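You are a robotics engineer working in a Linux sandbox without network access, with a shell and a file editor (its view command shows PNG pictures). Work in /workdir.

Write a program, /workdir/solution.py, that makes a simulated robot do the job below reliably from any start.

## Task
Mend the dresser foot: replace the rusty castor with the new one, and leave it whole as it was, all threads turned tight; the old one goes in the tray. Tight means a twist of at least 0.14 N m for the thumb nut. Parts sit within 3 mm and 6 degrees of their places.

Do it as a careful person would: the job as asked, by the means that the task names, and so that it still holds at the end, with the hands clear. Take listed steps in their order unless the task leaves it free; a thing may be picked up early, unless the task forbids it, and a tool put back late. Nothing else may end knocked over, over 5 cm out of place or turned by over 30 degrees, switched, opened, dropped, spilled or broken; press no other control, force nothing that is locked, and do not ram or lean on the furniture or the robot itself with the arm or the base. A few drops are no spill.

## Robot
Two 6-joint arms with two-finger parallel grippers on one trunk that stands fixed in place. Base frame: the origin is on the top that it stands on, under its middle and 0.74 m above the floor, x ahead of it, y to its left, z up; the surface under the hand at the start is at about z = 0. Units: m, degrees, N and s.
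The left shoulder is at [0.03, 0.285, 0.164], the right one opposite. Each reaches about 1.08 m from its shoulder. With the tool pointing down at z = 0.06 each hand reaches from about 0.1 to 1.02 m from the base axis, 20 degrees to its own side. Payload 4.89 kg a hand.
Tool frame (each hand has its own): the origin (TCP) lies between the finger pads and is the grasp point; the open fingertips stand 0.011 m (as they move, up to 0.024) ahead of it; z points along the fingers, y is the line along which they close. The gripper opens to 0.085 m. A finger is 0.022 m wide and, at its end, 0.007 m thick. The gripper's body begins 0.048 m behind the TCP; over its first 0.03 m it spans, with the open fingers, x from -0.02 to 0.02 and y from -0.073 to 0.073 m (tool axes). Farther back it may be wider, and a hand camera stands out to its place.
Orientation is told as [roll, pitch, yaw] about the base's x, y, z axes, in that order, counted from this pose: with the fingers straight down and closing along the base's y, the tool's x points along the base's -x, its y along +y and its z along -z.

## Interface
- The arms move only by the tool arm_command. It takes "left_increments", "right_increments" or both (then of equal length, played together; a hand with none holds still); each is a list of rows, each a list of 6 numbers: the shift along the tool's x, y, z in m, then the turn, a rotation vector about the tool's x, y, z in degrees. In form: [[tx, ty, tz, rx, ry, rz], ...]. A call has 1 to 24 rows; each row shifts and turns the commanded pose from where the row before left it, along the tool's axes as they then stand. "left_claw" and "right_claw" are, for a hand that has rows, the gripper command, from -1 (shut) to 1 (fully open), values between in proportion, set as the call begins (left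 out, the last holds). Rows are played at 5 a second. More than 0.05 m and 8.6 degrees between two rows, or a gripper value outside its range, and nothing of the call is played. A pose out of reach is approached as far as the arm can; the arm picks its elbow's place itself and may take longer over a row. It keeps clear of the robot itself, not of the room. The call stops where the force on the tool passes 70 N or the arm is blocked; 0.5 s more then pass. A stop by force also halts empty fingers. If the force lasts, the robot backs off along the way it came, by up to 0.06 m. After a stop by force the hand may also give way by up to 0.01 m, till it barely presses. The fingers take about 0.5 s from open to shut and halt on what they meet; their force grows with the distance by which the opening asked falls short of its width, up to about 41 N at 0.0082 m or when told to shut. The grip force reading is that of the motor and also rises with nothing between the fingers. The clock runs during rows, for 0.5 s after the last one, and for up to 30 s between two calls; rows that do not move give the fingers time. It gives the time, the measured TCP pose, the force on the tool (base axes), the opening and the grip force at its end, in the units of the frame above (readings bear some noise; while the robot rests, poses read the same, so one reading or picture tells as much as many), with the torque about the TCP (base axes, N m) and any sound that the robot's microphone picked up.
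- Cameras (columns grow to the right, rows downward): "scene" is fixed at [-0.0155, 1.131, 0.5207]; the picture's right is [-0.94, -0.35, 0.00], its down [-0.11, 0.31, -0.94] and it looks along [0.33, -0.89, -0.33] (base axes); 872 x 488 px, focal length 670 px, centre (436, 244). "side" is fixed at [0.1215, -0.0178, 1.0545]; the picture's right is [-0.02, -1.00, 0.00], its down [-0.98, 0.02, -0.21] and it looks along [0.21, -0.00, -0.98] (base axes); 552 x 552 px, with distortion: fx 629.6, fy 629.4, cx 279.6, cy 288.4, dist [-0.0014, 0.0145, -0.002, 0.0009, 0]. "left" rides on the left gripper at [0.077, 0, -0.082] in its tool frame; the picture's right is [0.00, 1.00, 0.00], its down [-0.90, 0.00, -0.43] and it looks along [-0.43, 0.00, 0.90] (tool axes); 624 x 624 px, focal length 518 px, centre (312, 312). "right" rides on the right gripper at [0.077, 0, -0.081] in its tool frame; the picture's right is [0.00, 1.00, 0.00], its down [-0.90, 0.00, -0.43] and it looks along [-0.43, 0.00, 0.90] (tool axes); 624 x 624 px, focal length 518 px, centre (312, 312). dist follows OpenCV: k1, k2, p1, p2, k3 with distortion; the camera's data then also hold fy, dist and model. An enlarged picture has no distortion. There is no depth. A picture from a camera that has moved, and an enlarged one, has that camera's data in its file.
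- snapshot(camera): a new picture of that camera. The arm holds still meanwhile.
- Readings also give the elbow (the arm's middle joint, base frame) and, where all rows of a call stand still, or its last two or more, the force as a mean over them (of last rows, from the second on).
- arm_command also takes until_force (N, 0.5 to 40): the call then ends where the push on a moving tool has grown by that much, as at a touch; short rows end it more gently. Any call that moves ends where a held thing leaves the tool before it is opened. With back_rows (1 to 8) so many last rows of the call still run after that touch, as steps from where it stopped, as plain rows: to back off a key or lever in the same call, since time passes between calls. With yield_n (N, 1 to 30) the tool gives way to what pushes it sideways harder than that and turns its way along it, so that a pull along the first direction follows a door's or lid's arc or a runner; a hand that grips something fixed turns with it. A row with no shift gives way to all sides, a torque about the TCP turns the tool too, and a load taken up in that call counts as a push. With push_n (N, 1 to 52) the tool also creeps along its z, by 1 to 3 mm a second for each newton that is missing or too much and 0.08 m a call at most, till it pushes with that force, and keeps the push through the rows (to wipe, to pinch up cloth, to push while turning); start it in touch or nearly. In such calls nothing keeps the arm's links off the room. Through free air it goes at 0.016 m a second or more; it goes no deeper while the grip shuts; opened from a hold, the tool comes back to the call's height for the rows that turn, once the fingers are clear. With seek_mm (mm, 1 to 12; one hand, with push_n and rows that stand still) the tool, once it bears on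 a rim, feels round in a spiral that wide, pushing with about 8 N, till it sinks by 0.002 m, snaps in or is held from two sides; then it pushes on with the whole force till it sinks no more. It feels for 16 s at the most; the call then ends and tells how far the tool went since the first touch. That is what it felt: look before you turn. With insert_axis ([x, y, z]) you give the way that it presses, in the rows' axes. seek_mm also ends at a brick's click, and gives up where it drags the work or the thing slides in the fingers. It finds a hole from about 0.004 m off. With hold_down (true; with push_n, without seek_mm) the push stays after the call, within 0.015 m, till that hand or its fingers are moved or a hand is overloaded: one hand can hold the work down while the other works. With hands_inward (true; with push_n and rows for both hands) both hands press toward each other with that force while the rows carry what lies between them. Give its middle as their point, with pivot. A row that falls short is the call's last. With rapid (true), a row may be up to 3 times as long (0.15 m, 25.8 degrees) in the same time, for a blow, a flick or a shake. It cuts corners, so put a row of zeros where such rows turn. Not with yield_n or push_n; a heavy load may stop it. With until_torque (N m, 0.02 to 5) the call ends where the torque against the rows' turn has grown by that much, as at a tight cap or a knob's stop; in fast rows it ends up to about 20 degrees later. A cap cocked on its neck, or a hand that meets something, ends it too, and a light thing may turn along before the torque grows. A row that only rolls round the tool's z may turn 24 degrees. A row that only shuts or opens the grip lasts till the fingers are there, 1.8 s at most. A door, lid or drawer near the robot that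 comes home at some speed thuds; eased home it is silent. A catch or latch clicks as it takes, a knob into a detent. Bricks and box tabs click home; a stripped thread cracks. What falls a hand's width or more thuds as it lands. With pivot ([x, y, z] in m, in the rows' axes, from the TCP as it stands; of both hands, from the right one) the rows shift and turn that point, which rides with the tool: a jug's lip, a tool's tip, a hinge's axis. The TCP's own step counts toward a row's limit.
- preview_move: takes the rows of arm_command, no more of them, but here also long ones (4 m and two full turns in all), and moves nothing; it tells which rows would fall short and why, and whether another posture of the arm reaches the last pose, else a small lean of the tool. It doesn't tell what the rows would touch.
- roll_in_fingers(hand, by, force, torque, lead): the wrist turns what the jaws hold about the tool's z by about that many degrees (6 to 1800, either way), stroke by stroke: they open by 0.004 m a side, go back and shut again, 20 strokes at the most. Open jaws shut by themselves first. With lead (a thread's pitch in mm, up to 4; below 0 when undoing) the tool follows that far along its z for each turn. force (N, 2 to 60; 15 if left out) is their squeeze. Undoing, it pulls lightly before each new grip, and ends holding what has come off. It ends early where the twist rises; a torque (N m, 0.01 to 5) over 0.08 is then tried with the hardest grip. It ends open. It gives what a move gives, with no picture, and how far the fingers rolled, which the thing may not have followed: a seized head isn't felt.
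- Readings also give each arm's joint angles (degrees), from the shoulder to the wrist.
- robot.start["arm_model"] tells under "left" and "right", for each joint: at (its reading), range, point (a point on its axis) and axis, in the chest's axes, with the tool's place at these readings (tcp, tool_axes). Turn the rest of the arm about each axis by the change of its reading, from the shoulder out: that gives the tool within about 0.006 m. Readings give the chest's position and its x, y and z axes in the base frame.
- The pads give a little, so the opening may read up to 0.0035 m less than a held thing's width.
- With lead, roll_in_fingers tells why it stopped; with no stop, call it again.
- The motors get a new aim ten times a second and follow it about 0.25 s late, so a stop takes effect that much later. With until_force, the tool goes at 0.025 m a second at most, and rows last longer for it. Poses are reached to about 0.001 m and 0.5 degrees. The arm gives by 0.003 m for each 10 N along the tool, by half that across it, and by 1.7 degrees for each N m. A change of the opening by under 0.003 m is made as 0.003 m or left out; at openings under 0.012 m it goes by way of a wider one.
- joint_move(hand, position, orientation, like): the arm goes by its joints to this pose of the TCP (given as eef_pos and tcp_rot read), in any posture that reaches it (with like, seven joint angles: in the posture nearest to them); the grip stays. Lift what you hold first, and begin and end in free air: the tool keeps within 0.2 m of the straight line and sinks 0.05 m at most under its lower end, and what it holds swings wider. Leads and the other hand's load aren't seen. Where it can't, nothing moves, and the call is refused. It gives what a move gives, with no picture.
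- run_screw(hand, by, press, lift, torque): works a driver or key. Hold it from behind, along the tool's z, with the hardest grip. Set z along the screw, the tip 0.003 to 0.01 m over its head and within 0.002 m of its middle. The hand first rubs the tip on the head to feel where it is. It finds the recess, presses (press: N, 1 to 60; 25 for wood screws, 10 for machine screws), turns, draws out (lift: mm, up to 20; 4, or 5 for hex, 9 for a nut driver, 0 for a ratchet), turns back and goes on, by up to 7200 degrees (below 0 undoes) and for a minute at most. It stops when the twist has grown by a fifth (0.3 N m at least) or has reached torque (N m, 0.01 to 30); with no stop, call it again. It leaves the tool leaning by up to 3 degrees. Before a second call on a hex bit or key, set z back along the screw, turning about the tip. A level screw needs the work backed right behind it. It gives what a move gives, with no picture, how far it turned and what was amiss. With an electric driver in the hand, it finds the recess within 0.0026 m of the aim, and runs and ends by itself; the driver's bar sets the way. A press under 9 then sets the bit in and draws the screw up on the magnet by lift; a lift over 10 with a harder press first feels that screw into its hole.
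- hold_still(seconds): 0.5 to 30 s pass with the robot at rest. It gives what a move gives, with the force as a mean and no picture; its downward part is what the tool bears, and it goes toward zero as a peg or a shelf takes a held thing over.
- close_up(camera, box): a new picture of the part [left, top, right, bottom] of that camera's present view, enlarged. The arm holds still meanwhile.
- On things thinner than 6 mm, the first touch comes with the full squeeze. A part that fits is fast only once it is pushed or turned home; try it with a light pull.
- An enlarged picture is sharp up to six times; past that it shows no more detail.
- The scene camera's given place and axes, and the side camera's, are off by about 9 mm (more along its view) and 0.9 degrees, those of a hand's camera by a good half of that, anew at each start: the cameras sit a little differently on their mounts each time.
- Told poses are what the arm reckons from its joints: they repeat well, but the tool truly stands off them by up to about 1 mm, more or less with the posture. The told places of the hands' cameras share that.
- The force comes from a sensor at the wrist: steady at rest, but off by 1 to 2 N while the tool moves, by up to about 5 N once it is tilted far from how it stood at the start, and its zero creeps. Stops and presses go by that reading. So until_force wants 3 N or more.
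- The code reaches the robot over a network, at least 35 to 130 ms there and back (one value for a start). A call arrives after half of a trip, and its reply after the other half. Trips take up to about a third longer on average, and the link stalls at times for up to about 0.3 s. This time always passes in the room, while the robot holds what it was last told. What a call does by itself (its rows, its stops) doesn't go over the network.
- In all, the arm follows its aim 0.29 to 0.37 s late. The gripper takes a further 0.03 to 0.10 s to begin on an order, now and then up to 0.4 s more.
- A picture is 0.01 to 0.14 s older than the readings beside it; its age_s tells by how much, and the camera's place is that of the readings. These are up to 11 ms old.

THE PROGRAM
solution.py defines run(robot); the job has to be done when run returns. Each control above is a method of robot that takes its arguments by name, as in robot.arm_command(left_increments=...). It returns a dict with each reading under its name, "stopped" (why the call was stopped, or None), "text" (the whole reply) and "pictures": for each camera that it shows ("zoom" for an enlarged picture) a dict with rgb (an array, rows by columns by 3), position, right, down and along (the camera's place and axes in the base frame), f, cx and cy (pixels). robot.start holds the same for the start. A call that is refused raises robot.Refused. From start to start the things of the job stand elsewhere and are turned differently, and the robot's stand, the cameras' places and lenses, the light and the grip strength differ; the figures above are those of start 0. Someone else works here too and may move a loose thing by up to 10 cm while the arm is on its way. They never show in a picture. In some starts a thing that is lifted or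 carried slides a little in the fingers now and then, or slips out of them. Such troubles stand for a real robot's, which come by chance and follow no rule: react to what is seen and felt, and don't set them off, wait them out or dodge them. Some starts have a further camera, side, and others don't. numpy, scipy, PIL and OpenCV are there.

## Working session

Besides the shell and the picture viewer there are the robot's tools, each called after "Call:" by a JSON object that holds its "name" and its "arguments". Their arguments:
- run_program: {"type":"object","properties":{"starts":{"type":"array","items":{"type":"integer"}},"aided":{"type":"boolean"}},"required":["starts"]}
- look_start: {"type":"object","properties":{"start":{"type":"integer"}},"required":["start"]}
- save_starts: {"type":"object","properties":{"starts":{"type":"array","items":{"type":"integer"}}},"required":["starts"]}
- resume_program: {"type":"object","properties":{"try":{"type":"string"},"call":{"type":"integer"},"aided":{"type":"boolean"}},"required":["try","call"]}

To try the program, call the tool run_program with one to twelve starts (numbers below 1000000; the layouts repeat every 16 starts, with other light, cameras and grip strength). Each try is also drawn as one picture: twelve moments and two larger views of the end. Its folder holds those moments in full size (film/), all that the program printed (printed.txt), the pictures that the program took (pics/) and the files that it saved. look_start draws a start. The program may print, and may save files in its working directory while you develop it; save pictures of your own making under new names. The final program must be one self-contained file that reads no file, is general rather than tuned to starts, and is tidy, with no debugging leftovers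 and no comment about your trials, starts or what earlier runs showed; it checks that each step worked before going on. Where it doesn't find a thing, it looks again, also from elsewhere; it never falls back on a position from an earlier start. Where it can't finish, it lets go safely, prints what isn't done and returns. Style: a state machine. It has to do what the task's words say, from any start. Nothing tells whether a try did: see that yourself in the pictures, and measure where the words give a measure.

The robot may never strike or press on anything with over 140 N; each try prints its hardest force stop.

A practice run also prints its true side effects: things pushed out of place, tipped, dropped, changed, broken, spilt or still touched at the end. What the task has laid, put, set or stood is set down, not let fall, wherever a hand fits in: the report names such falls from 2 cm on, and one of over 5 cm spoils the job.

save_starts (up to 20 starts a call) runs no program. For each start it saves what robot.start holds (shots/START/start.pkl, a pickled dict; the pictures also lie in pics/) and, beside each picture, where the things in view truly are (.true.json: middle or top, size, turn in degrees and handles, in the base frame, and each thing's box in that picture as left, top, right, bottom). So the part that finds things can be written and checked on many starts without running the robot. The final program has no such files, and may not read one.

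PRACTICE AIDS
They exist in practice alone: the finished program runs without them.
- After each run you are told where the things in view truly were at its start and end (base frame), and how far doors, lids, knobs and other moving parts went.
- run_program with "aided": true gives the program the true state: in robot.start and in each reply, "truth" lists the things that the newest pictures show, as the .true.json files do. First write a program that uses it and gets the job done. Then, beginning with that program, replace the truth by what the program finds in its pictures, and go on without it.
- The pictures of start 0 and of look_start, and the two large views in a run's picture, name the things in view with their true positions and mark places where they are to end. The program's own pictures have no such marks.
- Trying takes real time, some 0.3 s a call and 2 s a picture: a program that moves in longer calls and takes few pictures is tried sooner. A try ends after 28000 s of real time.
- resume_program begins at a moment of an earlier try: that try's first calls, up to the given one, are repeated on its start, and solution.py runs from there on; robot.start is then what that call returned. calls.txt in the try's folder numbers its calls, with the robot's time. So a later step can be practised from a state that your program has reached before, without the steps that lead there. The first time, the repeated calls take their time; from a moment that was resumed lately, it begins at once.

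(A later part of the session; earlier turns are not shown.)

```bash
cd /workdir; wc -l src/*.py; cat dev/build.sh; cat src/d_job.py
```

```text
  124 src/a_shapes.py
  347 src/b_vision.py
  218 src/c_hand.py
  762 src/d_job.py
 1451 total
#!/bin/bash
# dev build: logger appended.  'final' strips the dev lines.
cd /workdir
if [ "$1" = final ]; then cat src/*.py | grep -v '# dev$' > solution.py; else cat src/*.py dev/logger.py > solution.py; fi
python3 -c "import ast;ast.parse(open('solution.py').read())" && python3 -m pyflakes solution.py 2>/dev/null; wc -l solution.py
if [ "$1" = faults ]; then echo "CASTOR_DROPS,NUT_DROPS,FAULT_SEED=$2,$3,$4" >> solution.py; cat dev/faults.py >> solution.py; fi

# ------------------------------------------------------------------ things

STUDS = corners(0., 0.)
RESTS = np.array([[0.068, -0.050, 0.], [0.030, 0.058, 0.], [0.020, -0.063, 0.]])
TURNING_SPOTS = np.array([RESTS[2], RESTS[0], [-0.048, -0.072, 0.]])
TURNING_YAW, TURNING_LEAN = -120., 62.  # how the hand stands when it has tipped a fallen nut up


@dataclass
class Foot:
    """Its own frame lies on the table under the castor, with x towards the first stud."""
    centre: np.ndarray
    angle: float

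    def place(self, spots):
        return at_height(self.centre, 0.) + spots @ turn(self.angle * UP).T

    def spot(self, places):
        return (places - at_height(self.centre, 0.)) @ turn(self.angle * UP)

    def covers(self, place):
        ahead, left, _ = self.spot(place)
        return -WOOD_BEHIND < ahead < WOOD_AHEAD and abs(left) < WOOD_SIDE

    def edges(self):
        """Points on the edges of the wood and of the rim along its far and left sides."""
        wood = WOOD[0][0][::3]
        rim = wood[(wood[:, 0] > WOOD_AHEAD) | (wood[:, 1] > WOOD_SIDE)] + RIM_Z * UP
        return self.place(np.vstack([wood + WOOD_Z * UP, rim, rim + [RIM_W, RIM_W, 0.]]))


@dataclass(eq=False)
class Nut:
    """stage is 'to undo', 'stray', 'laid', 'started' or 'tight'; spot is its top, on the foot.

    A loose nut counts as stray until it has been seen upright at its rest.
    """
    stud: int
    spot: np.ndarray
    stage: str = 'to undo'
    axis: np.ndarray = None             # of a stray nut, from its collar to its top face
    tries: int = 0                      # to get hold of it since it strayed

    @property
    def at_stud(self):
        return apart(self.spot, STUDS[self.stud]) < 6 * MM

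    def grips(self):
        """Ways to take it where it lies, best first: those that tip it up, then plain ones.

        Each is the tool's angles, the nut's offset along the pads, and the lean to set it down at.
        """
        tilt, facing = np.degrees(np.arccos(self.axis[2])), bearing(-self.axis)
        yaws = sorted(YAWS[::5], key=lambda yaw: abs(wrap(yaw - facing, 90)) + 0.01 * abs(yaw))
        along = wrap(facing + np.array([0., 8., -8.]) - YAWS.mean()) + YAWS.mean()
        leans = (0., -10., -20.) if tilt < TURNING_LEAN else (-20., -10., 0.)
        ways = (yaws if abs(self.axis[2]) == 1 else along, leans, tilt), (yaws, [0.], 0.)
        return [((yaw, lean, tip), offset * MM, min(lean + swing, TURNING_LEAN))
                for yaws, leans, swing in ways for offset, tip, lean, yaw
                in itertools.product((0, 4, -4, 7, -7), (0., 12., -12.), leans, yaws)]

    def end_yaws(self, yaw, lean):
        """The yaws for setting it down with this lean, best first, after taking it at this yaw."""
        if lean > 0:
            return TURNING_YAW + np.array([0., 15., -15.])
        best = TURNING_YAW + yaw - bearing(-self.axis)      # which leaves it handy for tipping up
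        return sorted(YAWS[::5], key=lambda end: abs(wrap(end - best)))


@dataclass(eq=False)
class Castor:
    """stage is 'mounted', 'loose' or 'in tray'; base is the middle of the plate's underside."""
    stage: str
    base: np.ndarray = None
    axes: np.ndarray = None             # of the plate
    fork: np.ndarray = None             # the axes of the fork, which swivels on the plate
    berth: np.ndarray = None            # where it may be set down if its way is barred

    @property
    def top(self):
        return self.base + PLATE_T * self.axes[:, 2]

    @property
    def angle(self):
        return bearing(upright(self.axes)[:, 0])

    @property
    def trail(self):
        return bearing(upright(self.fork)[:, 0])

    @property
    def astray(self):
        return self.stage == 'loose' and self.berth is not None and apart(self.base, self.berth) > 0.03

    def body(self):
        """Points on its wheel, its swivel head and the tops of its fork."""
        head = ring(HEAD_R)[0] + HEAD_H * UP
        tops = [[TRAIL, side * FORK_W / 2, AXLE_H + 8 * MM] for side in (-1, 1)]
        return np.vstack([wheel_points(self.base, self.fork), self.base + [*head, *tops] @ self.fork.T])

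    def hide_in(self, view):
        view.hide(wheel_points(self.base, self.fork))
        view.hide(self.top + 1.03 * PLATE[0][0] @ self.axes.T)
        return view

    def grasp(self, yaw, lean):
        """The tool's place and axes for holding it by the cheeks of its fork."""
        axes = self.fork @ attitude(yaw - self.trail, lean)
        return self.base + self.fork @ [6 * MM, 0., AXLE_H + 2 * MM] - 5 * MM * axes[:, 2], axes


# --------------------------------------------------------------------- job

WORK_AREA = np.array([0.35, 0., BOARD_Z])
BESIDE = np.array([-0.06, 0.24, 0.])    # from the foot to where the search for the tray begins
CARRY_Z = 0.084                         # a carried plate passes over the foot at this height
NUT_CARRY_Z = 0.086                     # so does the top of a carried nut
NUT_HOLD = 0.014                        # from a held nut's top up to the tool point
HOVER = 0.026                           # from there up to where the hand looks at the nut
STROKE_GAP, NUT_GAP, CASTOR_GAP = 0.032, 0.036, 0.050
TIGHT = 0.23                            # N m, well over the 0.14 that is asked for
MOST_TURNS, MOST_STEPS, MOST_REPEATS = 10, 160, 5


class Job:
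    """The state machine. A state does one step, checks it and returns the next state."""

    def __init__(self, robot):
        self.robot, self.hand = robot, Hand(robot, 'left', robot.start)
        self.foot = self.tray = None
        self.nuts = [Nut(k, at_height(STUDS[k], SEATED_Z)) for k in (1, 0, 2)]
        self.old, self.new = Castor('mounted'), Castor('loose')
        self.nut = None                 # the nut being worked on
        self.load = None                # the loose thing in the fingers
        self.end_yaw = 0.               # the hand's yaw at the end of a castor's way
        self.roomy = False

    def run(self):
        state, troubles = self.choose, Counter()
        for _ in range(MOST_STEPS):
            log('STATE', state.__name__)  # dev
            try:
                state = state()
            except (Trouble, self.robot.Refused) as trouble:
                print(f'Trouble in {state.__name__}: {trouble}.')
                log('TROUBLE', state.__name__, trouble)  # dev
                troubles[str(trouble)] += 1
                if troubles[str(trouble)] > MOST_REPEATS:
                    break
                recovering = state in (self.lay_nut, self.fetch_nut, self.set_castor_down)
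                state = self.let_go if recovering else self.recover
            if state is None:
                return
        self.give_up()

    # ---- states that steer

    def choose(self):
        if not self.roomy:
            return self.make_room
        if self.foot is None:
            return self.survey
        self.check_rests(self.locate_foot())
        if self.select('stray') and not (self.old.astray or self.new.astray):
            return self.find_stray_nut
        if self.select('to undo'):
            return self.undo_nut
        if self.old.stage != 'in tray':
            return self.take_old_castor
        if self.new.stage != 'mounted':
            return self.take_new_castor
        if self.select('started'):
            return self.do_up_nut
        if self.select('laid'):
            return self.take_nut
        return self.inspect

    def recover(self):
        """Put what is still in the fingers in a safe place."""
        if self.load is None or not self.hand.holding:
            return self.let_go
        return self.lay_nut if self.load is self.nut else self.set_castor_down

    def let_go(self):
        """Open the fingers, setting down on the spot what they hold, and get clear."""
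        hand, load = self.hand, self.load
        for nut in self.nuts:
            if nut is load:
                nut.stage, nut.spot = 'stray', self.foot.spot(hand.place)
            elif nut.stage == 'laid':
                nut.stage = 'stray'
        if isinstance(load, Castor):
            load.stage, load.base = 'loose', at_height(hand.place, BOARD_Z)
        self.load, squeezed, hand.squeezing = None, hand.squeezing, False
        if load is not None and hand.gap > THINNEST:
            hand.play(hand.shift_rows(-hand.place[2], 3 * MM), until_force=4.)
        if squeezed:
            hand.grip(np.clip(hand.gap + 12 * MM, NUT_GAP, FULLY_OPEN))
        hand.rise(TRAVEL_Z)
        return self.choose

    def give_up(self):
        undone = [f'a nut is {nut.stage}' for nut in self.nuts if nut.stage != 'tight']
        undone += ['the new castor is not on the foot'] * (self.new.stage != 'mounted')
        undone += ['the old castor is not in the tray'] * (self.old.stage != 'in tray')
        print(f"Not done: {'; '.join(undone) or 'the last check'}.")
        try:
            self.let_go()
        except (Trouble, self.robot.Refused) as trouble:
            print(f'The hand is not clear: {trouble}.')

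    # ---- states that prepare and conclude

    def make_room(self):
        """Fold the right arm up, so that the left one reaches the whole board."""
        self.hand.rise(0.36)
        self.hand.move([0.45, 0.25, 0.36])
        right = Hand(self.robot, 'right', self.hand.reading)
        right.rise(0.40)
        for place in ([0.48, -0.22, 0.58], [0.35, -0.08, 0.62], [0.12, -0.05, 0.66]):
            right.move(place)
        self.roomy = True
        return self.survey

    def survey(self):
        """Find the foot, and the camera's true mount from seeing its nuts from all sides."""
        hand = self.hand
        centre, angle = self.seek('the foot', find_seated_nuts, [WORK_AREA], 0.42)
        sights = []
        for look in ((0.28, 0, LOOK_LEAN), (0.21, 90, 0), (0.19, 10, 0), (0.21, -70, 0), (0.19, -150, 0)):
            view = hand.look(centre, *look)
            for k, guess in enumerate(corners(centre, angle) if view else []):
                top = find_nut(view, guess, 22 * MM)
                if top is not None:
                    sights.append((view.picture, k, view.pixels(top)))
        if len(sights) < 9:
            raise Trouble('the nuts are not seen from enough sides')
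        mount, centre, angle, miss = calibrate(sights, centre, angle)
        log('SURVEY', mount, centre, round(angle, 1), round(miss * 1e3, 2), len(sights))  # dev
        if miss > 1.5 * MM:
            raise Trouble('the views of the nuts do not agree')
        hand.mount, self.foot = mount, Foot(centre, angle)
        return self.choose

    def inspect(self):
        """See that all is as it should be, and leave the hand high above it."""
        def nuts_home(view, _):
            tops = [find_nut(view, self.foot.place(nut.spot), 3 * MM) for nut in self.nuts]
            return tops if all(top is not None for top in tops) else None

        self.seek('the three nuts', nuts_home, [self.foot.centre], 0.28)
        self.check_tray()
        self.hand.rise(0.30)
        print('Done: the new castor is on, its nuts are tight and the old one is in the tray.')

    # ---- states for the nuts

    def undo_nut(self):
        nut = self.nut
        first, last = self.free_sector()
        self.reach_for_nut(first)
        for _ in range(int(MOST_TURNS * 360 / (last - first))):
            if nut.spot[2] < STARTED_Z - 1.5 * MM:
                self.stroke(last)
            else:
                self.stroke(last, 12., until_torque=0.15)
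            if nut.spot[2] > STARTED_Z - MM and self.comes_away():
                self.load = nut
                return self.lay_nut
            self.swing_back(first)
        raise Trouble('the nut does not come off')

    def lay_nut(self):
        """Set the held nut down at its rest on the foot's bare wood."""
        hand, nut, rest = self.hand, self.nut, self.rest(self.nut)
        if nut.at_stud:
            self.roll_nut(self.carrying_yaw(rest, np.arange(*self.free_sector(), 2.)))
        self.carry_nut(rest)
        hand.touch_down(rest[2] + NUT_HOLD, 12 * MM, 10 * MM)
        hand.grip(NUT_GAP)
        self.load, nut.stage, nut.spot = None, 'stray', self.foot.spot(rest)
        return self.choose

    def find_stray_nut(self):
        """Look for a nut that has fallen or been moved, and see from above how it lies."""
        nut = self.nut

        def closely(view, place):
            middle = self.unknown_brass(view, place)
            return None if middle is None else find_fallen_nut(view, middle)

        middle = self.seek('a nut', self.unknown_brass, [self.foot.place(nut.spot), WORK_AREA], 0.3)
        middle, nut.axis = self.seek('a nut', closely, [middle], 0.25)
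        nut.spot = self.foot.spot(middle)
        if nut.at_stud and abs(nut.axis[2]) == 1:
            nut.stage, nut.spot[2] = 'to undo', STARTED_Z
            return self.undo_nut
        if apart(middle, self.rest(nut)) < 4 * MM and nut.axis[2] == 1:
            nut.stage, nut.spot[2] = 'laid', WOOD_Z + NUT_H
            return self.choose
        return self.fetch_nut

    def fetch_nut(self):
        """Bring a stray nut to its rest; one that is not upright goes into the open, tipped up."""
        hand, nut = self.hand, self.nut
        middle = self.foot.place(nut.spot) - (NUT_H - KNURL_H) * (nut.axis[2] < 0) * UP
        nut.tries += 1
        place, (angles, offset, lean) = self.roomiest([middle], nut.grips(), nut.tries * 3 * MM)
        spots = RESTS[[nut.stud]] if nut.axis[2] == 1 else TURNING_SPOTS
        endings = [((yaw, lean, 0.), offset) for yaw in nut.end_yaws(angles[0], lean)]
        end, (end_angles, _) = self.roomiest(self.foot.place(spots + (WOOD_Z + NUT_R) * UP), endings, 2 * MM)
        hand.move(at_height(place, TRAVEL_Z), angles, NUT_GAP)
        hand.settle(at_height(place, TRAVEL_Z), angles)
        if not hand.feel_along(place, 4.) and hand.place[2] > place[2] + 5 * MM:
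            raise Trouble('something is in the way')
        hand.grip(SHUT)
        self.load = nut
        hand.feel_to(TRAVEL_Z)
        hand.move(at_height(end, TRAVEL_Z), (end_angles[0], 0., 0.))
        hand.settle(at_height(end, TRAVEL_Z), end_angles)
        hand.touch_down(end[2], 8 * MM, 8 * MM)
        hand.grip(NUT_GAP)
        self.load, nut.spot, nut.tries = None, self.foot.spot(end), 0
        hand.rise(TRAVEL_Z)
        hand.move(hand.aim, (hand.yaw, 0., 0.))
< truncated lines 339-480 >
...    self.carry(at_height(foot.centre, STUD_Z + 5 * MM), self.hand.yaw + change, exactly=True)
            self.look_at_load()
        raise Trouble('the holes do not come over the studs')

    def set_castor_down(self):
        castor = self.load
        self.hand.rise(CARRY_Z + AXLE_H + 7 * MM)
        self.hand.feel_along(at_height(castor.berth, self.hand.aim[2]), 4.)
        return self.let_go

    # ---- finding things

    def select(self, stage):
        self.nut = next((nut for nut in self.nuts if nut.stage == stage), None)
        return self.nut is not None

    def seek(self, name, find, places, distance):
        """Look at one place after another, from several sides, until find gives something."""
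        for place in places:
            for view in self.hand.views(place, distance):
                found = find(view, place)
                if found is not None:
                    return found
        raise Trouble(f'{name} cannot be seen')

    def locate_foot(self):
        """Bring the poses of the foot and of the castor on it up to date; returns the view."""
        foot = self.foot
        castor = next((castor for castor in (self.old, self.new) if castor.stage == 'mounted'), None)

        def find(view, place):
            wood = find_wood(view, at_height(place, WOOD_Z), foot.angle)
            return wood and (view, *wood)

        for _ in range(3):
            view, centre, foot.angle = self.seek('the foot', find, [foot.centre, WORK_AREA], 0.28)
            foot.centre = centre
            if apart(view.position, centre) < 0.02:
                break
        if castor is not None:
            plate = find_plate(view, centre + PLATE_T * UP, turn(foot.angle * UP), 4 * MM, outline=PLATE[:1])
            if plate is not None:
                foot.centre, foot.angle = at_height(plate[0], WOOD_Z), bearing(plate[1][:, 0])
            castor.base, castor.axes = foot.centre, turn(foot.angle * UP)
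            castor.fork = find_fork(view, castor.base, castor.axes)
        log('FOOT', foot.centre, round(foot.angle, 1))  # dev
        return view

    def check_rests(self, view):
        """Count as laid those stray nuts that the view shows upright at their rests."""
        for nut in self.nuts:
            top = find_nut(view, self.rest(nut), 4 * MM) if nut.stage == 'stray' else None
            if top is not None and nut_axis(view, top)[2] == 1:
                nut.stage, nut.spot = 'laid', self.foot.spot(top)

    def locate_tray(self):
        def find(view, place):
            middle, share = find_tray(view, place)
            log('TRAY', middle, round(share, 2))  # dev
            return middle if share > 0.4 else None

        sides = [self.foot.centre + BESIDE * [1, side, 1] for side in (1, -1)]
        self.tray = self.seek('the tray', find, [self.tray] * (self.tray is not None) + sides, 0.36)

    def locate_castor(self, castor, places):
        """Find a loose castor, first roughly and then from close by."""
        other = self.new if castor is self.old else self.old

        def roughly(view, place):
            aslant = filter(None, (self.hand.look(place, 0.34, yaw, 0.) for yaw in (-90, 90, 0)))
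            return find_loose_plate([view, next(aslant, view)], place, other.base)

        def closely(view, place):
            plate = find_plate(view, place, axes, 6 * MM, (-2., 0., 2.))
            return plate and (view, *plate)

        top, axes = self.seek('a castor', roughly, places, 0.36)
        view, top, axes = self.seek('a castor', closely, [top], 0.26)
        if tilt_of(axes) < 3:
            axes = upright(axes)
        castor.base = top - PLATE_T * axes[:, 2]
        castor.fork = find_fork(view, castor.base, axes)
        thirds = round(wrap(bearing(axes.T @ castor.fork[:, 0]) + 180) / 120)
        castor.axes = axes @ turn(120 * thirds * UP)
        log('CASTOR', castor.base, round(castor.angle, 1), round(castor.trail, 1), round(tilt_of(axes), 1))  # dev

    def lies_in_tray(self):
        """Find the old castor, and note and tell whether it lies flat in the tray."""
        castor = self.old
        castor.stage = 'loose'
        self.locate_castor(castor, [castor.base, WORK_AREA])
        tray, share = find_tray(castor.hide_in(self.hand.see()), castor.base)
        log('IN TRAY', tray - castor.base, round(share, 2))  # dev
        if share > 0.3 and apart(tray, castor.base) < 0.05 and castor.base[2] < TRAY_FLOOR_Z + 5 * MM:
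            castor.stage = 'in tray'
        return castor.stage == 'in tray'

    def unknown_brass(self, view, place):
        """The rough middle of the nut nearest to a place, of those that are not accounted for."""
        known = [view.pixels(self.foot.place(nut.spot)) for nut in self.nuts if nut.stage != 'stray']
        patches = Plan(view, at_height(place, WOOD_Z + NUT_R + MM), 0.2, 1.5 * MM).brass()
        for middle, _ in sorted(patches, key=lambda patch: apart(patch[0], place)):
            pixel = view.pixels(middle)
            if all(np.linalg.norm(pixel - other) * view.pixel_size(middle) > NUT_R for other in known):
                return middle if self.foot.covers(middle) else view.on_level(pixel, BOARD_Z + NUT_R)
        return None

    def look_at_load(self):
        """Note how the castor sits in the fingers; returns the view with it left out."""
        castor, view = self.load, self.hand.see()
        view.hide(wheel_points(castor.base, castor.fork))
        plate = find_plate(view, castor.top, castor.axes, 15 * MM, np.arange(-21, 22, 1.5))
        if plate is None:
            raise Trouble('the plate of the held castor is not seen')
        castor.base, castor.axes = plate[0] - PLATE_T * plate[1][:, 2], plate[1]
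        return castor.hide_in(view)

    # ---- handling the nuts

    def obstacles(self, *ends):
        """Points of all that the fingers must miss while they bring a nut to or from the ends."""
        points = [self.foot.edges()]
        points += [castor.body() for castor in (self.old, self.new) if castor.fork is not None]
        points += [self.foot.place(nut.spot) + NUT[0][0] for nut in self.nuts if nut is not self.nut]
        points += [tip + STUD[0][0] for tip in self.foot.place(STUDS + STUD_Z * UP)
                   if apart(ends, tip).min() > 8 * MM]
        return np.vstack(points)

    def free_sector(self):
        """The yaws between which the fingers can turn the nut without meeting wheel or rim."""
        top = self.foot.place(at_height(STUDS[self.nut.stud], SEATED_Z))
        obstacles = self.obstacles(top)
        runs = [list(yaws) for free, yaws in itertools.groupby(
            YAWS, lambda yaw: room(obstacles, top + NUT_HOLD * UP, attitude(yaw), STROKE_GAP) > 1.5 * MM) if free]
        best = max(runs, key=lambda run: min(run[-1] - run[0], 90) - 0.01 * abs(np.mean(run) + 20), default=[0])
        half = min(best[-1] - best[0], 90) / 2
        log('SECTOR', best[0], best[-1])  # dev
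        if half < 15:
            raise Trouble('there is no room to turn a nut')
        return np.mean(best) - half, np.mean(best) + half

    def rest(self, nut):
        return self.foot.place(at_height(RESTS[nut.stud], WOOD_Z + NUT_H))

    def roomiest(self, middles, grips, enough):
        """The tool's place and grip for holding a knurl: the first in reach with room enough."""
        obstacles, options = self.obstacles(self.foot.place(self.nut.spot)), []
        for grip, middle in itertools.product(grips, middles):
            axes = attitude(*grip[0])
            place = middle - axes @ [grip[1], 0., NUT_HOLD + KNURL_H / 2]
            rooms = [room(obstacles, place + above * UP, axes, NUT_GAP) for above in (0., 0.015, 0.03)]
            options.append((min(*rooms, enough), place, grip))
        out_of_reach = set()
        for _, place, grip in sorted(options, key=lambda option: -option[0]):
            over, angles = at_height(place, TRAVEL_Z), grip[0]
            stops = [(over, (angles[0], 0., 0.)), (over, angles), (place - 8 * MM * UP, angles)]
            if angles[:2] not in out_of_reach and self.hand.reaches(stops):
                log('ROOMIEST', place, np.array(angles), round(_ * 1e3, 1), round(grip[1] * 1e3), [float(g) for g in grip[2:]])  # dev
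                return place, grip
            out_of_reach.add(angles[:2])
        raise Trouble('a nut is out of reach')

    def room_on_way(self, goal, yaws):
        """For each yaw, the fingers' room at the ends of the nut's way and along its low part."""
        ends = np.array([self.foot.place(self.nut.spot), goal])
        low = np.linspace(*(at_height(end, NUT_CARRY_Z - 5 * MM) for end in ends), 8)
        obstacles = self.obstacles(*ends)
        return np.array([[min(room(obstacles, top + NUT_HOLD * UP, attitude(yaw), NUT_GAP) for top in tops)
                          for yaw in yaws] for tops in (ends, low)])

    def carrying_yaw(self, goal, yaws):
        at_ends, between = np.minimum(self.room_on_way(goal, yaws), 10 * MM)
        best = np.argmax(at_ends + 0.5 * np.maximum(between, 0.) - 0.005 * MM * abs(yaws - yaws.mean()))
        log('WAY', yaws[best], round(at_ends[best] * 1e3, 1), round(between[best] * 1e3, 1))  # dev
        return yaws[best]

    def reach_for_nut(self, yaw):
        """Look at the nut being worked on from close by, and put the open fingers round it."""
        hand, nut = self.hand, self.nut
        due = self.foot.place(nut.spot)
        hand.rise(TRAVEL_Z)
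        hand.move(at_height(due, TRAVEL_Z), (yaw, 0., 0.), NUT_GAP)
        hand.move(due + (NUT_HOLD + HOVER) * UP)
        top = find_nut(hand.see(), due, 8 * MM)
        log('NUT', None if top is None else (top - due) * 1e3)  # dev
        if top is None:
            if nut.spot[2] > STARTED_Z - 1.5 * MM:
                nut.stage = 'stray'
            raise Trouble('a nut is not where it was')
        nut.spot = self.foot.spot(top)
        hand.settle(top + (NUT_HOLD + 13 * MM) * UP, (yaw, 0., 0.))
        hand.feel_to(top[2] + NUT_HOLD)

    def carry_nut(self, goal):
        """Carry the nut to above the goal, low if there is room for that."""
        hand = self.hand
        z = NUT_CARRY_Z if self.room_on_way(goal, [hand.yaw]).min() > 2 * MM else TRAVEL_Z
        for higher in (0., 0.01, 0.02):
            hand.feel_to(z + higher + NUT_HOLD)
            if hand.feel_along(at_height(goal, z + higher + NUT_HOLD), 3.):
                self.nut.spot = self.foot.spot(goal)
                return
            log('CAUGHT')  # dev
        raise Trouble('the nut catches on its way')

    def roll_nut(self, yaw):
        """Turn the hand to this yaw with the nut held clear above its stud."""
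        self.hand.feel_to(NUT_CARRY_Z + NUT_HOLD)
        self.hand.play(self.hand.roll_rows(yaw - self.hand.yaw))

    def stroke(self, yaw, most=23.9, **options):
        """Grip the nut and turn it along its thread until the hand has this yaw."""
        hand, start = self.hand, self.hand.yaw
        ended = hand.play([STILL] + hand.roll_rows(yaw - start, PITCH, most), SHUT, **options)
        self.nut.spot[2] += PITCH * (hand.yaw - start) / 360
        return ended

    def swing_back(self, yaw):
        self.hand.play([STILL] + self.hand.roll_rows(yaw - self.hand.yaw), STROKE_GAP, 0.2)

    def comes_away(self):
        """Pull lightly at the held nut: either it rises, or the pull grows and is eased again."""
        hand = self.hand
        z, aim_z, idle = hand.place[2], hand.aim[2], min(hand.upthrust, 0.)
        for _ in range(9):
            hand.play(hand.shift_rows(1.2 * MM, 2 * MM) + [STILL] * 2)
            if hand.upthrust < max(idle - 3., -5.):
                break
            if hand.place[2] > z + 2.5 * MM:
                log('PULL free', hand.upthrust, idle)  # dev
                return True
        log('PULL held', hand.upthrust, idle, round((hand.place[2] - z) * 1e3, 1))  # dev
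        hand.play(hand.shift_rows(aim_z - hand.aim[2], 3 * MM))
        return False

    # ---- handling the castors

    def plan_grasp(self, castor, goal, turns):
        """The tool's place and angles for taking a castor, and which turn to give it on its way."""
        yaws = sorted(castor.trail + np.arange(-360., 361., 180.), key=lambda yaw: abs(yaw + 30))
        for lean, yaw, turn_due in itertools.product((0., 15., 25., 35., -15.), yaws, turns):
            here, axes = castor.grasp(yaw, lean)
            angles, end_angles = angles_of(axes, yaw), (yaw + turn_due, lean, 0.)
            there = goal + attitude(*end_angles) @ axes.T @ (here - castor.base)
            if angles[1] < -25 or min(yaw, yaw + turn_due) < -250 or max(yaw, yaw + turn_due) > 115:
                continue
            if self.hand.reaches([(here + 0.08 * UP, angles), (here - 5 * MM * UP, angles),
                                  (there + 0.07 * UP, end_angles), (there - 15 * MM * UP, end_angles)]):
                log('GRASP', angles, lean, turn_due)  # dev
                return here, angles, turn_due
        raise Trouble('a castor is out of reach')

    def take_castor(self, castor, goal, turns):
        hand = self.hand
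        place, angles, turn_due = self.plan_grasp(castor, goal, turns)
        over = place + 0.055 * castor.axes[:, 2]
        hand.rise(TRAVEL_Z)
        hand.move(at_height(over, max(TRAVEL_Z, over[2] + 5 * MM)), angles, CASTOR_GAP)
        hand.move(over, angles)
        castor.stage = 'loose'
        if find_plate(hand.see(), castor.top, castor.axes, 4 * MM) is None:
            raise Trouble('a castor is not where it was')
        if not hand.feel_along(place, 5.):
            raise Trouble('something is in the way')
        hand.grip(SHUT)
        self.load, self.end_yaw = castor, hand.yaw + turn_due
        on_board = castor.base[2] < BOARD_Z + 3 * MM
        if on_board or castor.berth is None:
            castor.berth = castor.base
        lift = 8 * MM if on_board else max(CARRY_Z - castor.base[2], 18 * MM)
        hand.feel_to(place[2] + lift, 10.)
        castor.base = castor.base + lift * UP

    def carry(self, base, yaw=None, exactly=False):
        """Bring the held castor's base to this place, holding it level."""
        hand, castor = self.hand, self.load
        yaw = hand.yaw if yaw is None else yaw
        change = turn((yaw - hand.yaw) * UP) @ upright(castor.axes) @ castor.axes.T
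        place, angles = base + change @ (hand.place - castor.base), angles_of(change @ hand.axes, yaw)
        if exactly:
            hand.settle(place, angles)
        elif not hand.feel_along(place, 4., angles):
            raise Trouble('the castor catches on its way')
        castor.base = base + hand.place - place
        castor.axes, castor.fork = change @ castor.axes, change @ castor.fork

    def set_down(self, z):
        hand, castor = self.hand, self.load
        hand.touch_down(hand.place[2] + z - castor.base[2], 8 * MM, 4 * MM)
        hand.grip(CASTOR_GAP)
        self.load, castor.base = None, at_height(castor.base, z)


def run(robot):
    Job(robot).run()
```

```bash
cd /workdir; sed -n 335,485p src/d_job.py
```

```text
        self.load = self.nut
        hand.grip(SHUT)
        self.carry_nut(goal)
        self.roll_nut(last)
        view, due = hand.see(), hand.place + NUT_HOLD * hand.axes[:, 2]
        top = find_nut(view, due, 3 * MM)
        log('NUT HELD', None if top is None else (top - due) * 1e3)  # dev
        if top is None:
            raise Trouble('the nut has slid in the fingers')
        hand.settle(hand.place + at_height(goal - top, 0.), (last, 0., 0.))
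        hand.touch_down(STARTED_Z + NUT_HOLD, 5 * MM, 4 * MM)
        return self.start_nut

    def start_nut(self):
        """Turn the nut under a light push; its thread should then hold it against a pull."""
        hand, nut = self.hand, self.nut
        nut.spot = at_height(STUDS[nut.stud], STARTED_Z)
        self.stroke(self.free_sector()[0], 12., push_n=7., until_torque=0.15)
        if self.comes_away():
            raise Trouble('the thread does not take the nut')
        hand.grip(NUT_GAP)
        self.load, nut.stage = None, 'started'
        return self.do_up_nut

    def do_up_nut(self):
        first, last = self.free_sector()
        self.reach_for_nut(last)
        for _ in range(int(MOST_TURNS * 360 / (last - first))):
            near = self.nut.spot[2] < SEATED_Z + 1.5 * MM
            if self.stroke(first, 8. if near else 23.9, until_torque=0.1):
                return self.tighten_nut
            self.swing_back(last)
        self.nut.stage = 'to undo'
        raise Trouble('the nut does not come home')

    def tighten_nut(self):
        """Turn on in small steps until the twist is high, then see that the nut is down."""
        hand, nut = self.hand, self.nut
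        first, last = self.free_sector()
        for _ in range(3):
            self.swing_back(last)
            idle = hand.twist
            hand.grip(SHUT)
            while hand.yaw > first + 2 and hand.twist - idle < TIGHT:
                hand.play(hand.roll_rows(-2.9, PITCH, 1.5) + [STILL])
            nut.spot[2] += PITCH * (hand.yaw - last) / 360
            if hand.twist - idle >= TIGHT:
                break
        else:
            raise Trouble('the nut does not get tight')
        log('TWIST', round(hand.twist - idle, 2))  # dev
        hand.grip(NUT_GAP)
        top, _, quality = fit_outline([hand.see()], NUT, at_height(hand.place, SEATED_Z + MM),
                                      shift=(0, 0, 3), reach=3.)
        log('HOME', round((top[2] - SEATED_Z) * 1e3, 1), round(quality, 2), round((nut.spot[2] - SEATED_Z) * 1e3, 1))  # dev
        if nut.spot[2] > SEATED_Z + 2 * MM or (quality > 0.5 and top[2] > SEATED_Z + 2.5 * MM):
            nut.stage = 'to undo'
            raise Trouble('the nut binds before it is down')
        nut.stage, nut.spot[2] = 'tight', SEATED_Z
        return self.choose

    # ---- states for the castors

    def take_old_castor(self):
        if self.old.stage == 'loose' and self.lies_in_tray():
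            return self.choose
        self.locate_tray()
        self.take_castor(self.old, self.tray, (0., -30., -60., 30., 60.))
        return self.put_in_tray

    def put_in_tray(self):
        hand, castor = self.hand, self.old
        self.carry(at_height(castor.base, CARRY_Z))
        castor.berth = self.tray
        for _ in range(4):
            self.carry(at_height(self.tray, CARRY_Z), self.end_yaw)
            tray, share = find_tray(self.look_at_load(), self.tray)
            log('TRAY NOW', tray - self.tray, round(share, 2))  # dev
            if share < 0.03:
                break
            moved, self.tray = apart(tray, self.tray), tray
            if moved < 10 * MM:
                self.carry(at_height(castor.base, TRAY_RIM_Z + 8 * MM))
                self.set_down(TRAY_FLOOR_Z)
                return self.check_tray
        raise Trouble('the tray is not under the castor')

    def check_tray(self):
        if not self.lies_in_tray():
            raise Trouble('the old castor does not lie in the tray')
        return self.choose

    def take_new_castor(self):
        castor = self.new
        sides = [self.foot.centre + BESIDE * [1, side, 1] for side in (-1, 1)]
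        self.locate_castor(castor, [castor.base] * (castor.base is not None) + sides + [WORK_AREA])
        turn_due = wrap(self.foot.angle - castor.angle)
        self.take_castor(castor, self.foot.centre, (turn_due, turn_due - 360 * np.sign(turn_due)))
        return self.set_castor_down if self.select('stray') else self.bring_to_foot

    def bring_to_foot(self):
        """Hold the new castor over the foot, a little aside, and see the studs past it."""
        castor, foot = self.new, self.foot
        away = at_height(castor.base - foot.centre, 0.)
        if np.linalg.norm(away) > 0.22:
            self.carry(castor.base - away * (1 - 0.22 / np.linalg.norm(away)), self.end_yaw)
        self.carry(at_height(castor.base, CARRY_Z))
        tips = {}
        for aside in (0.03, 0.05, 0.065):
            self.carry(at_height(foot.centre, CARRY_Z) + aside * heading(self.end_yaw), self.end_yaw)
            view = self.look_at_load()
            for k, due in enumerate(foot.place(STUDS + STUD_Z * UP)):
                if (tip := find_stud(view, due, 5 * MM)) is not None:
                    tips[k] = tip
            log('STUDS', {k: (tip - foot.place(STUDS[k]))[:2] * 1e3 for k, tip in tips.items()})  # dev
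            if len(tips) > 1:
                break
        if not tips:
            raise Trouble('the studs are not where they were')
        centre, foot.angle = fit_corners(tips, foot.angle)
        foot.centre = at_height(centre, WOOD_Z)
        return self.seat_castor

    def seat_castor(self):
        castor, foot = self.new, self.foot
        for tolerance in (0., 0.5 * MM, 0.7 * MM, MM, 1.3 * MM):
            change = wrap(foot.angle - castor.angle, 120)
            misses = apart(corners(castor.base, foot.angle - change), foot.place(STUDS))
            log('ALIGN', misses * 1e3)  # dev
            if misses.max() < tolerance:
                self.set_down(WOOD_Z)
                castor.stage = 'mounted'
                return self.choose
            self.carry(at_height(foot.centre, STUD_Z + 5 * MM), self.hand.yaw + change, exactly=True)
            self.look_at_load()
        raise Trouble('the holes do not come over the studs')

    def set_castor_down(self):
        castor = self.load
        self.hand.rise(CARRY_Z + AXLE_H + 7 * MM)
        self.hand.feel_along(at_height(castor.berth, self.hand.aim[2]), 4.)
        return self.let_go

    # ---- finding things

    def select(self, stage):
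        self.nut = next((nut for nut in self.nuts if nut.stage == stage), None)
        return self.nut is not None

    def seek(self, name, find, places, distance):
        """Look at one place after another, from several sides, until find gives something."""
```

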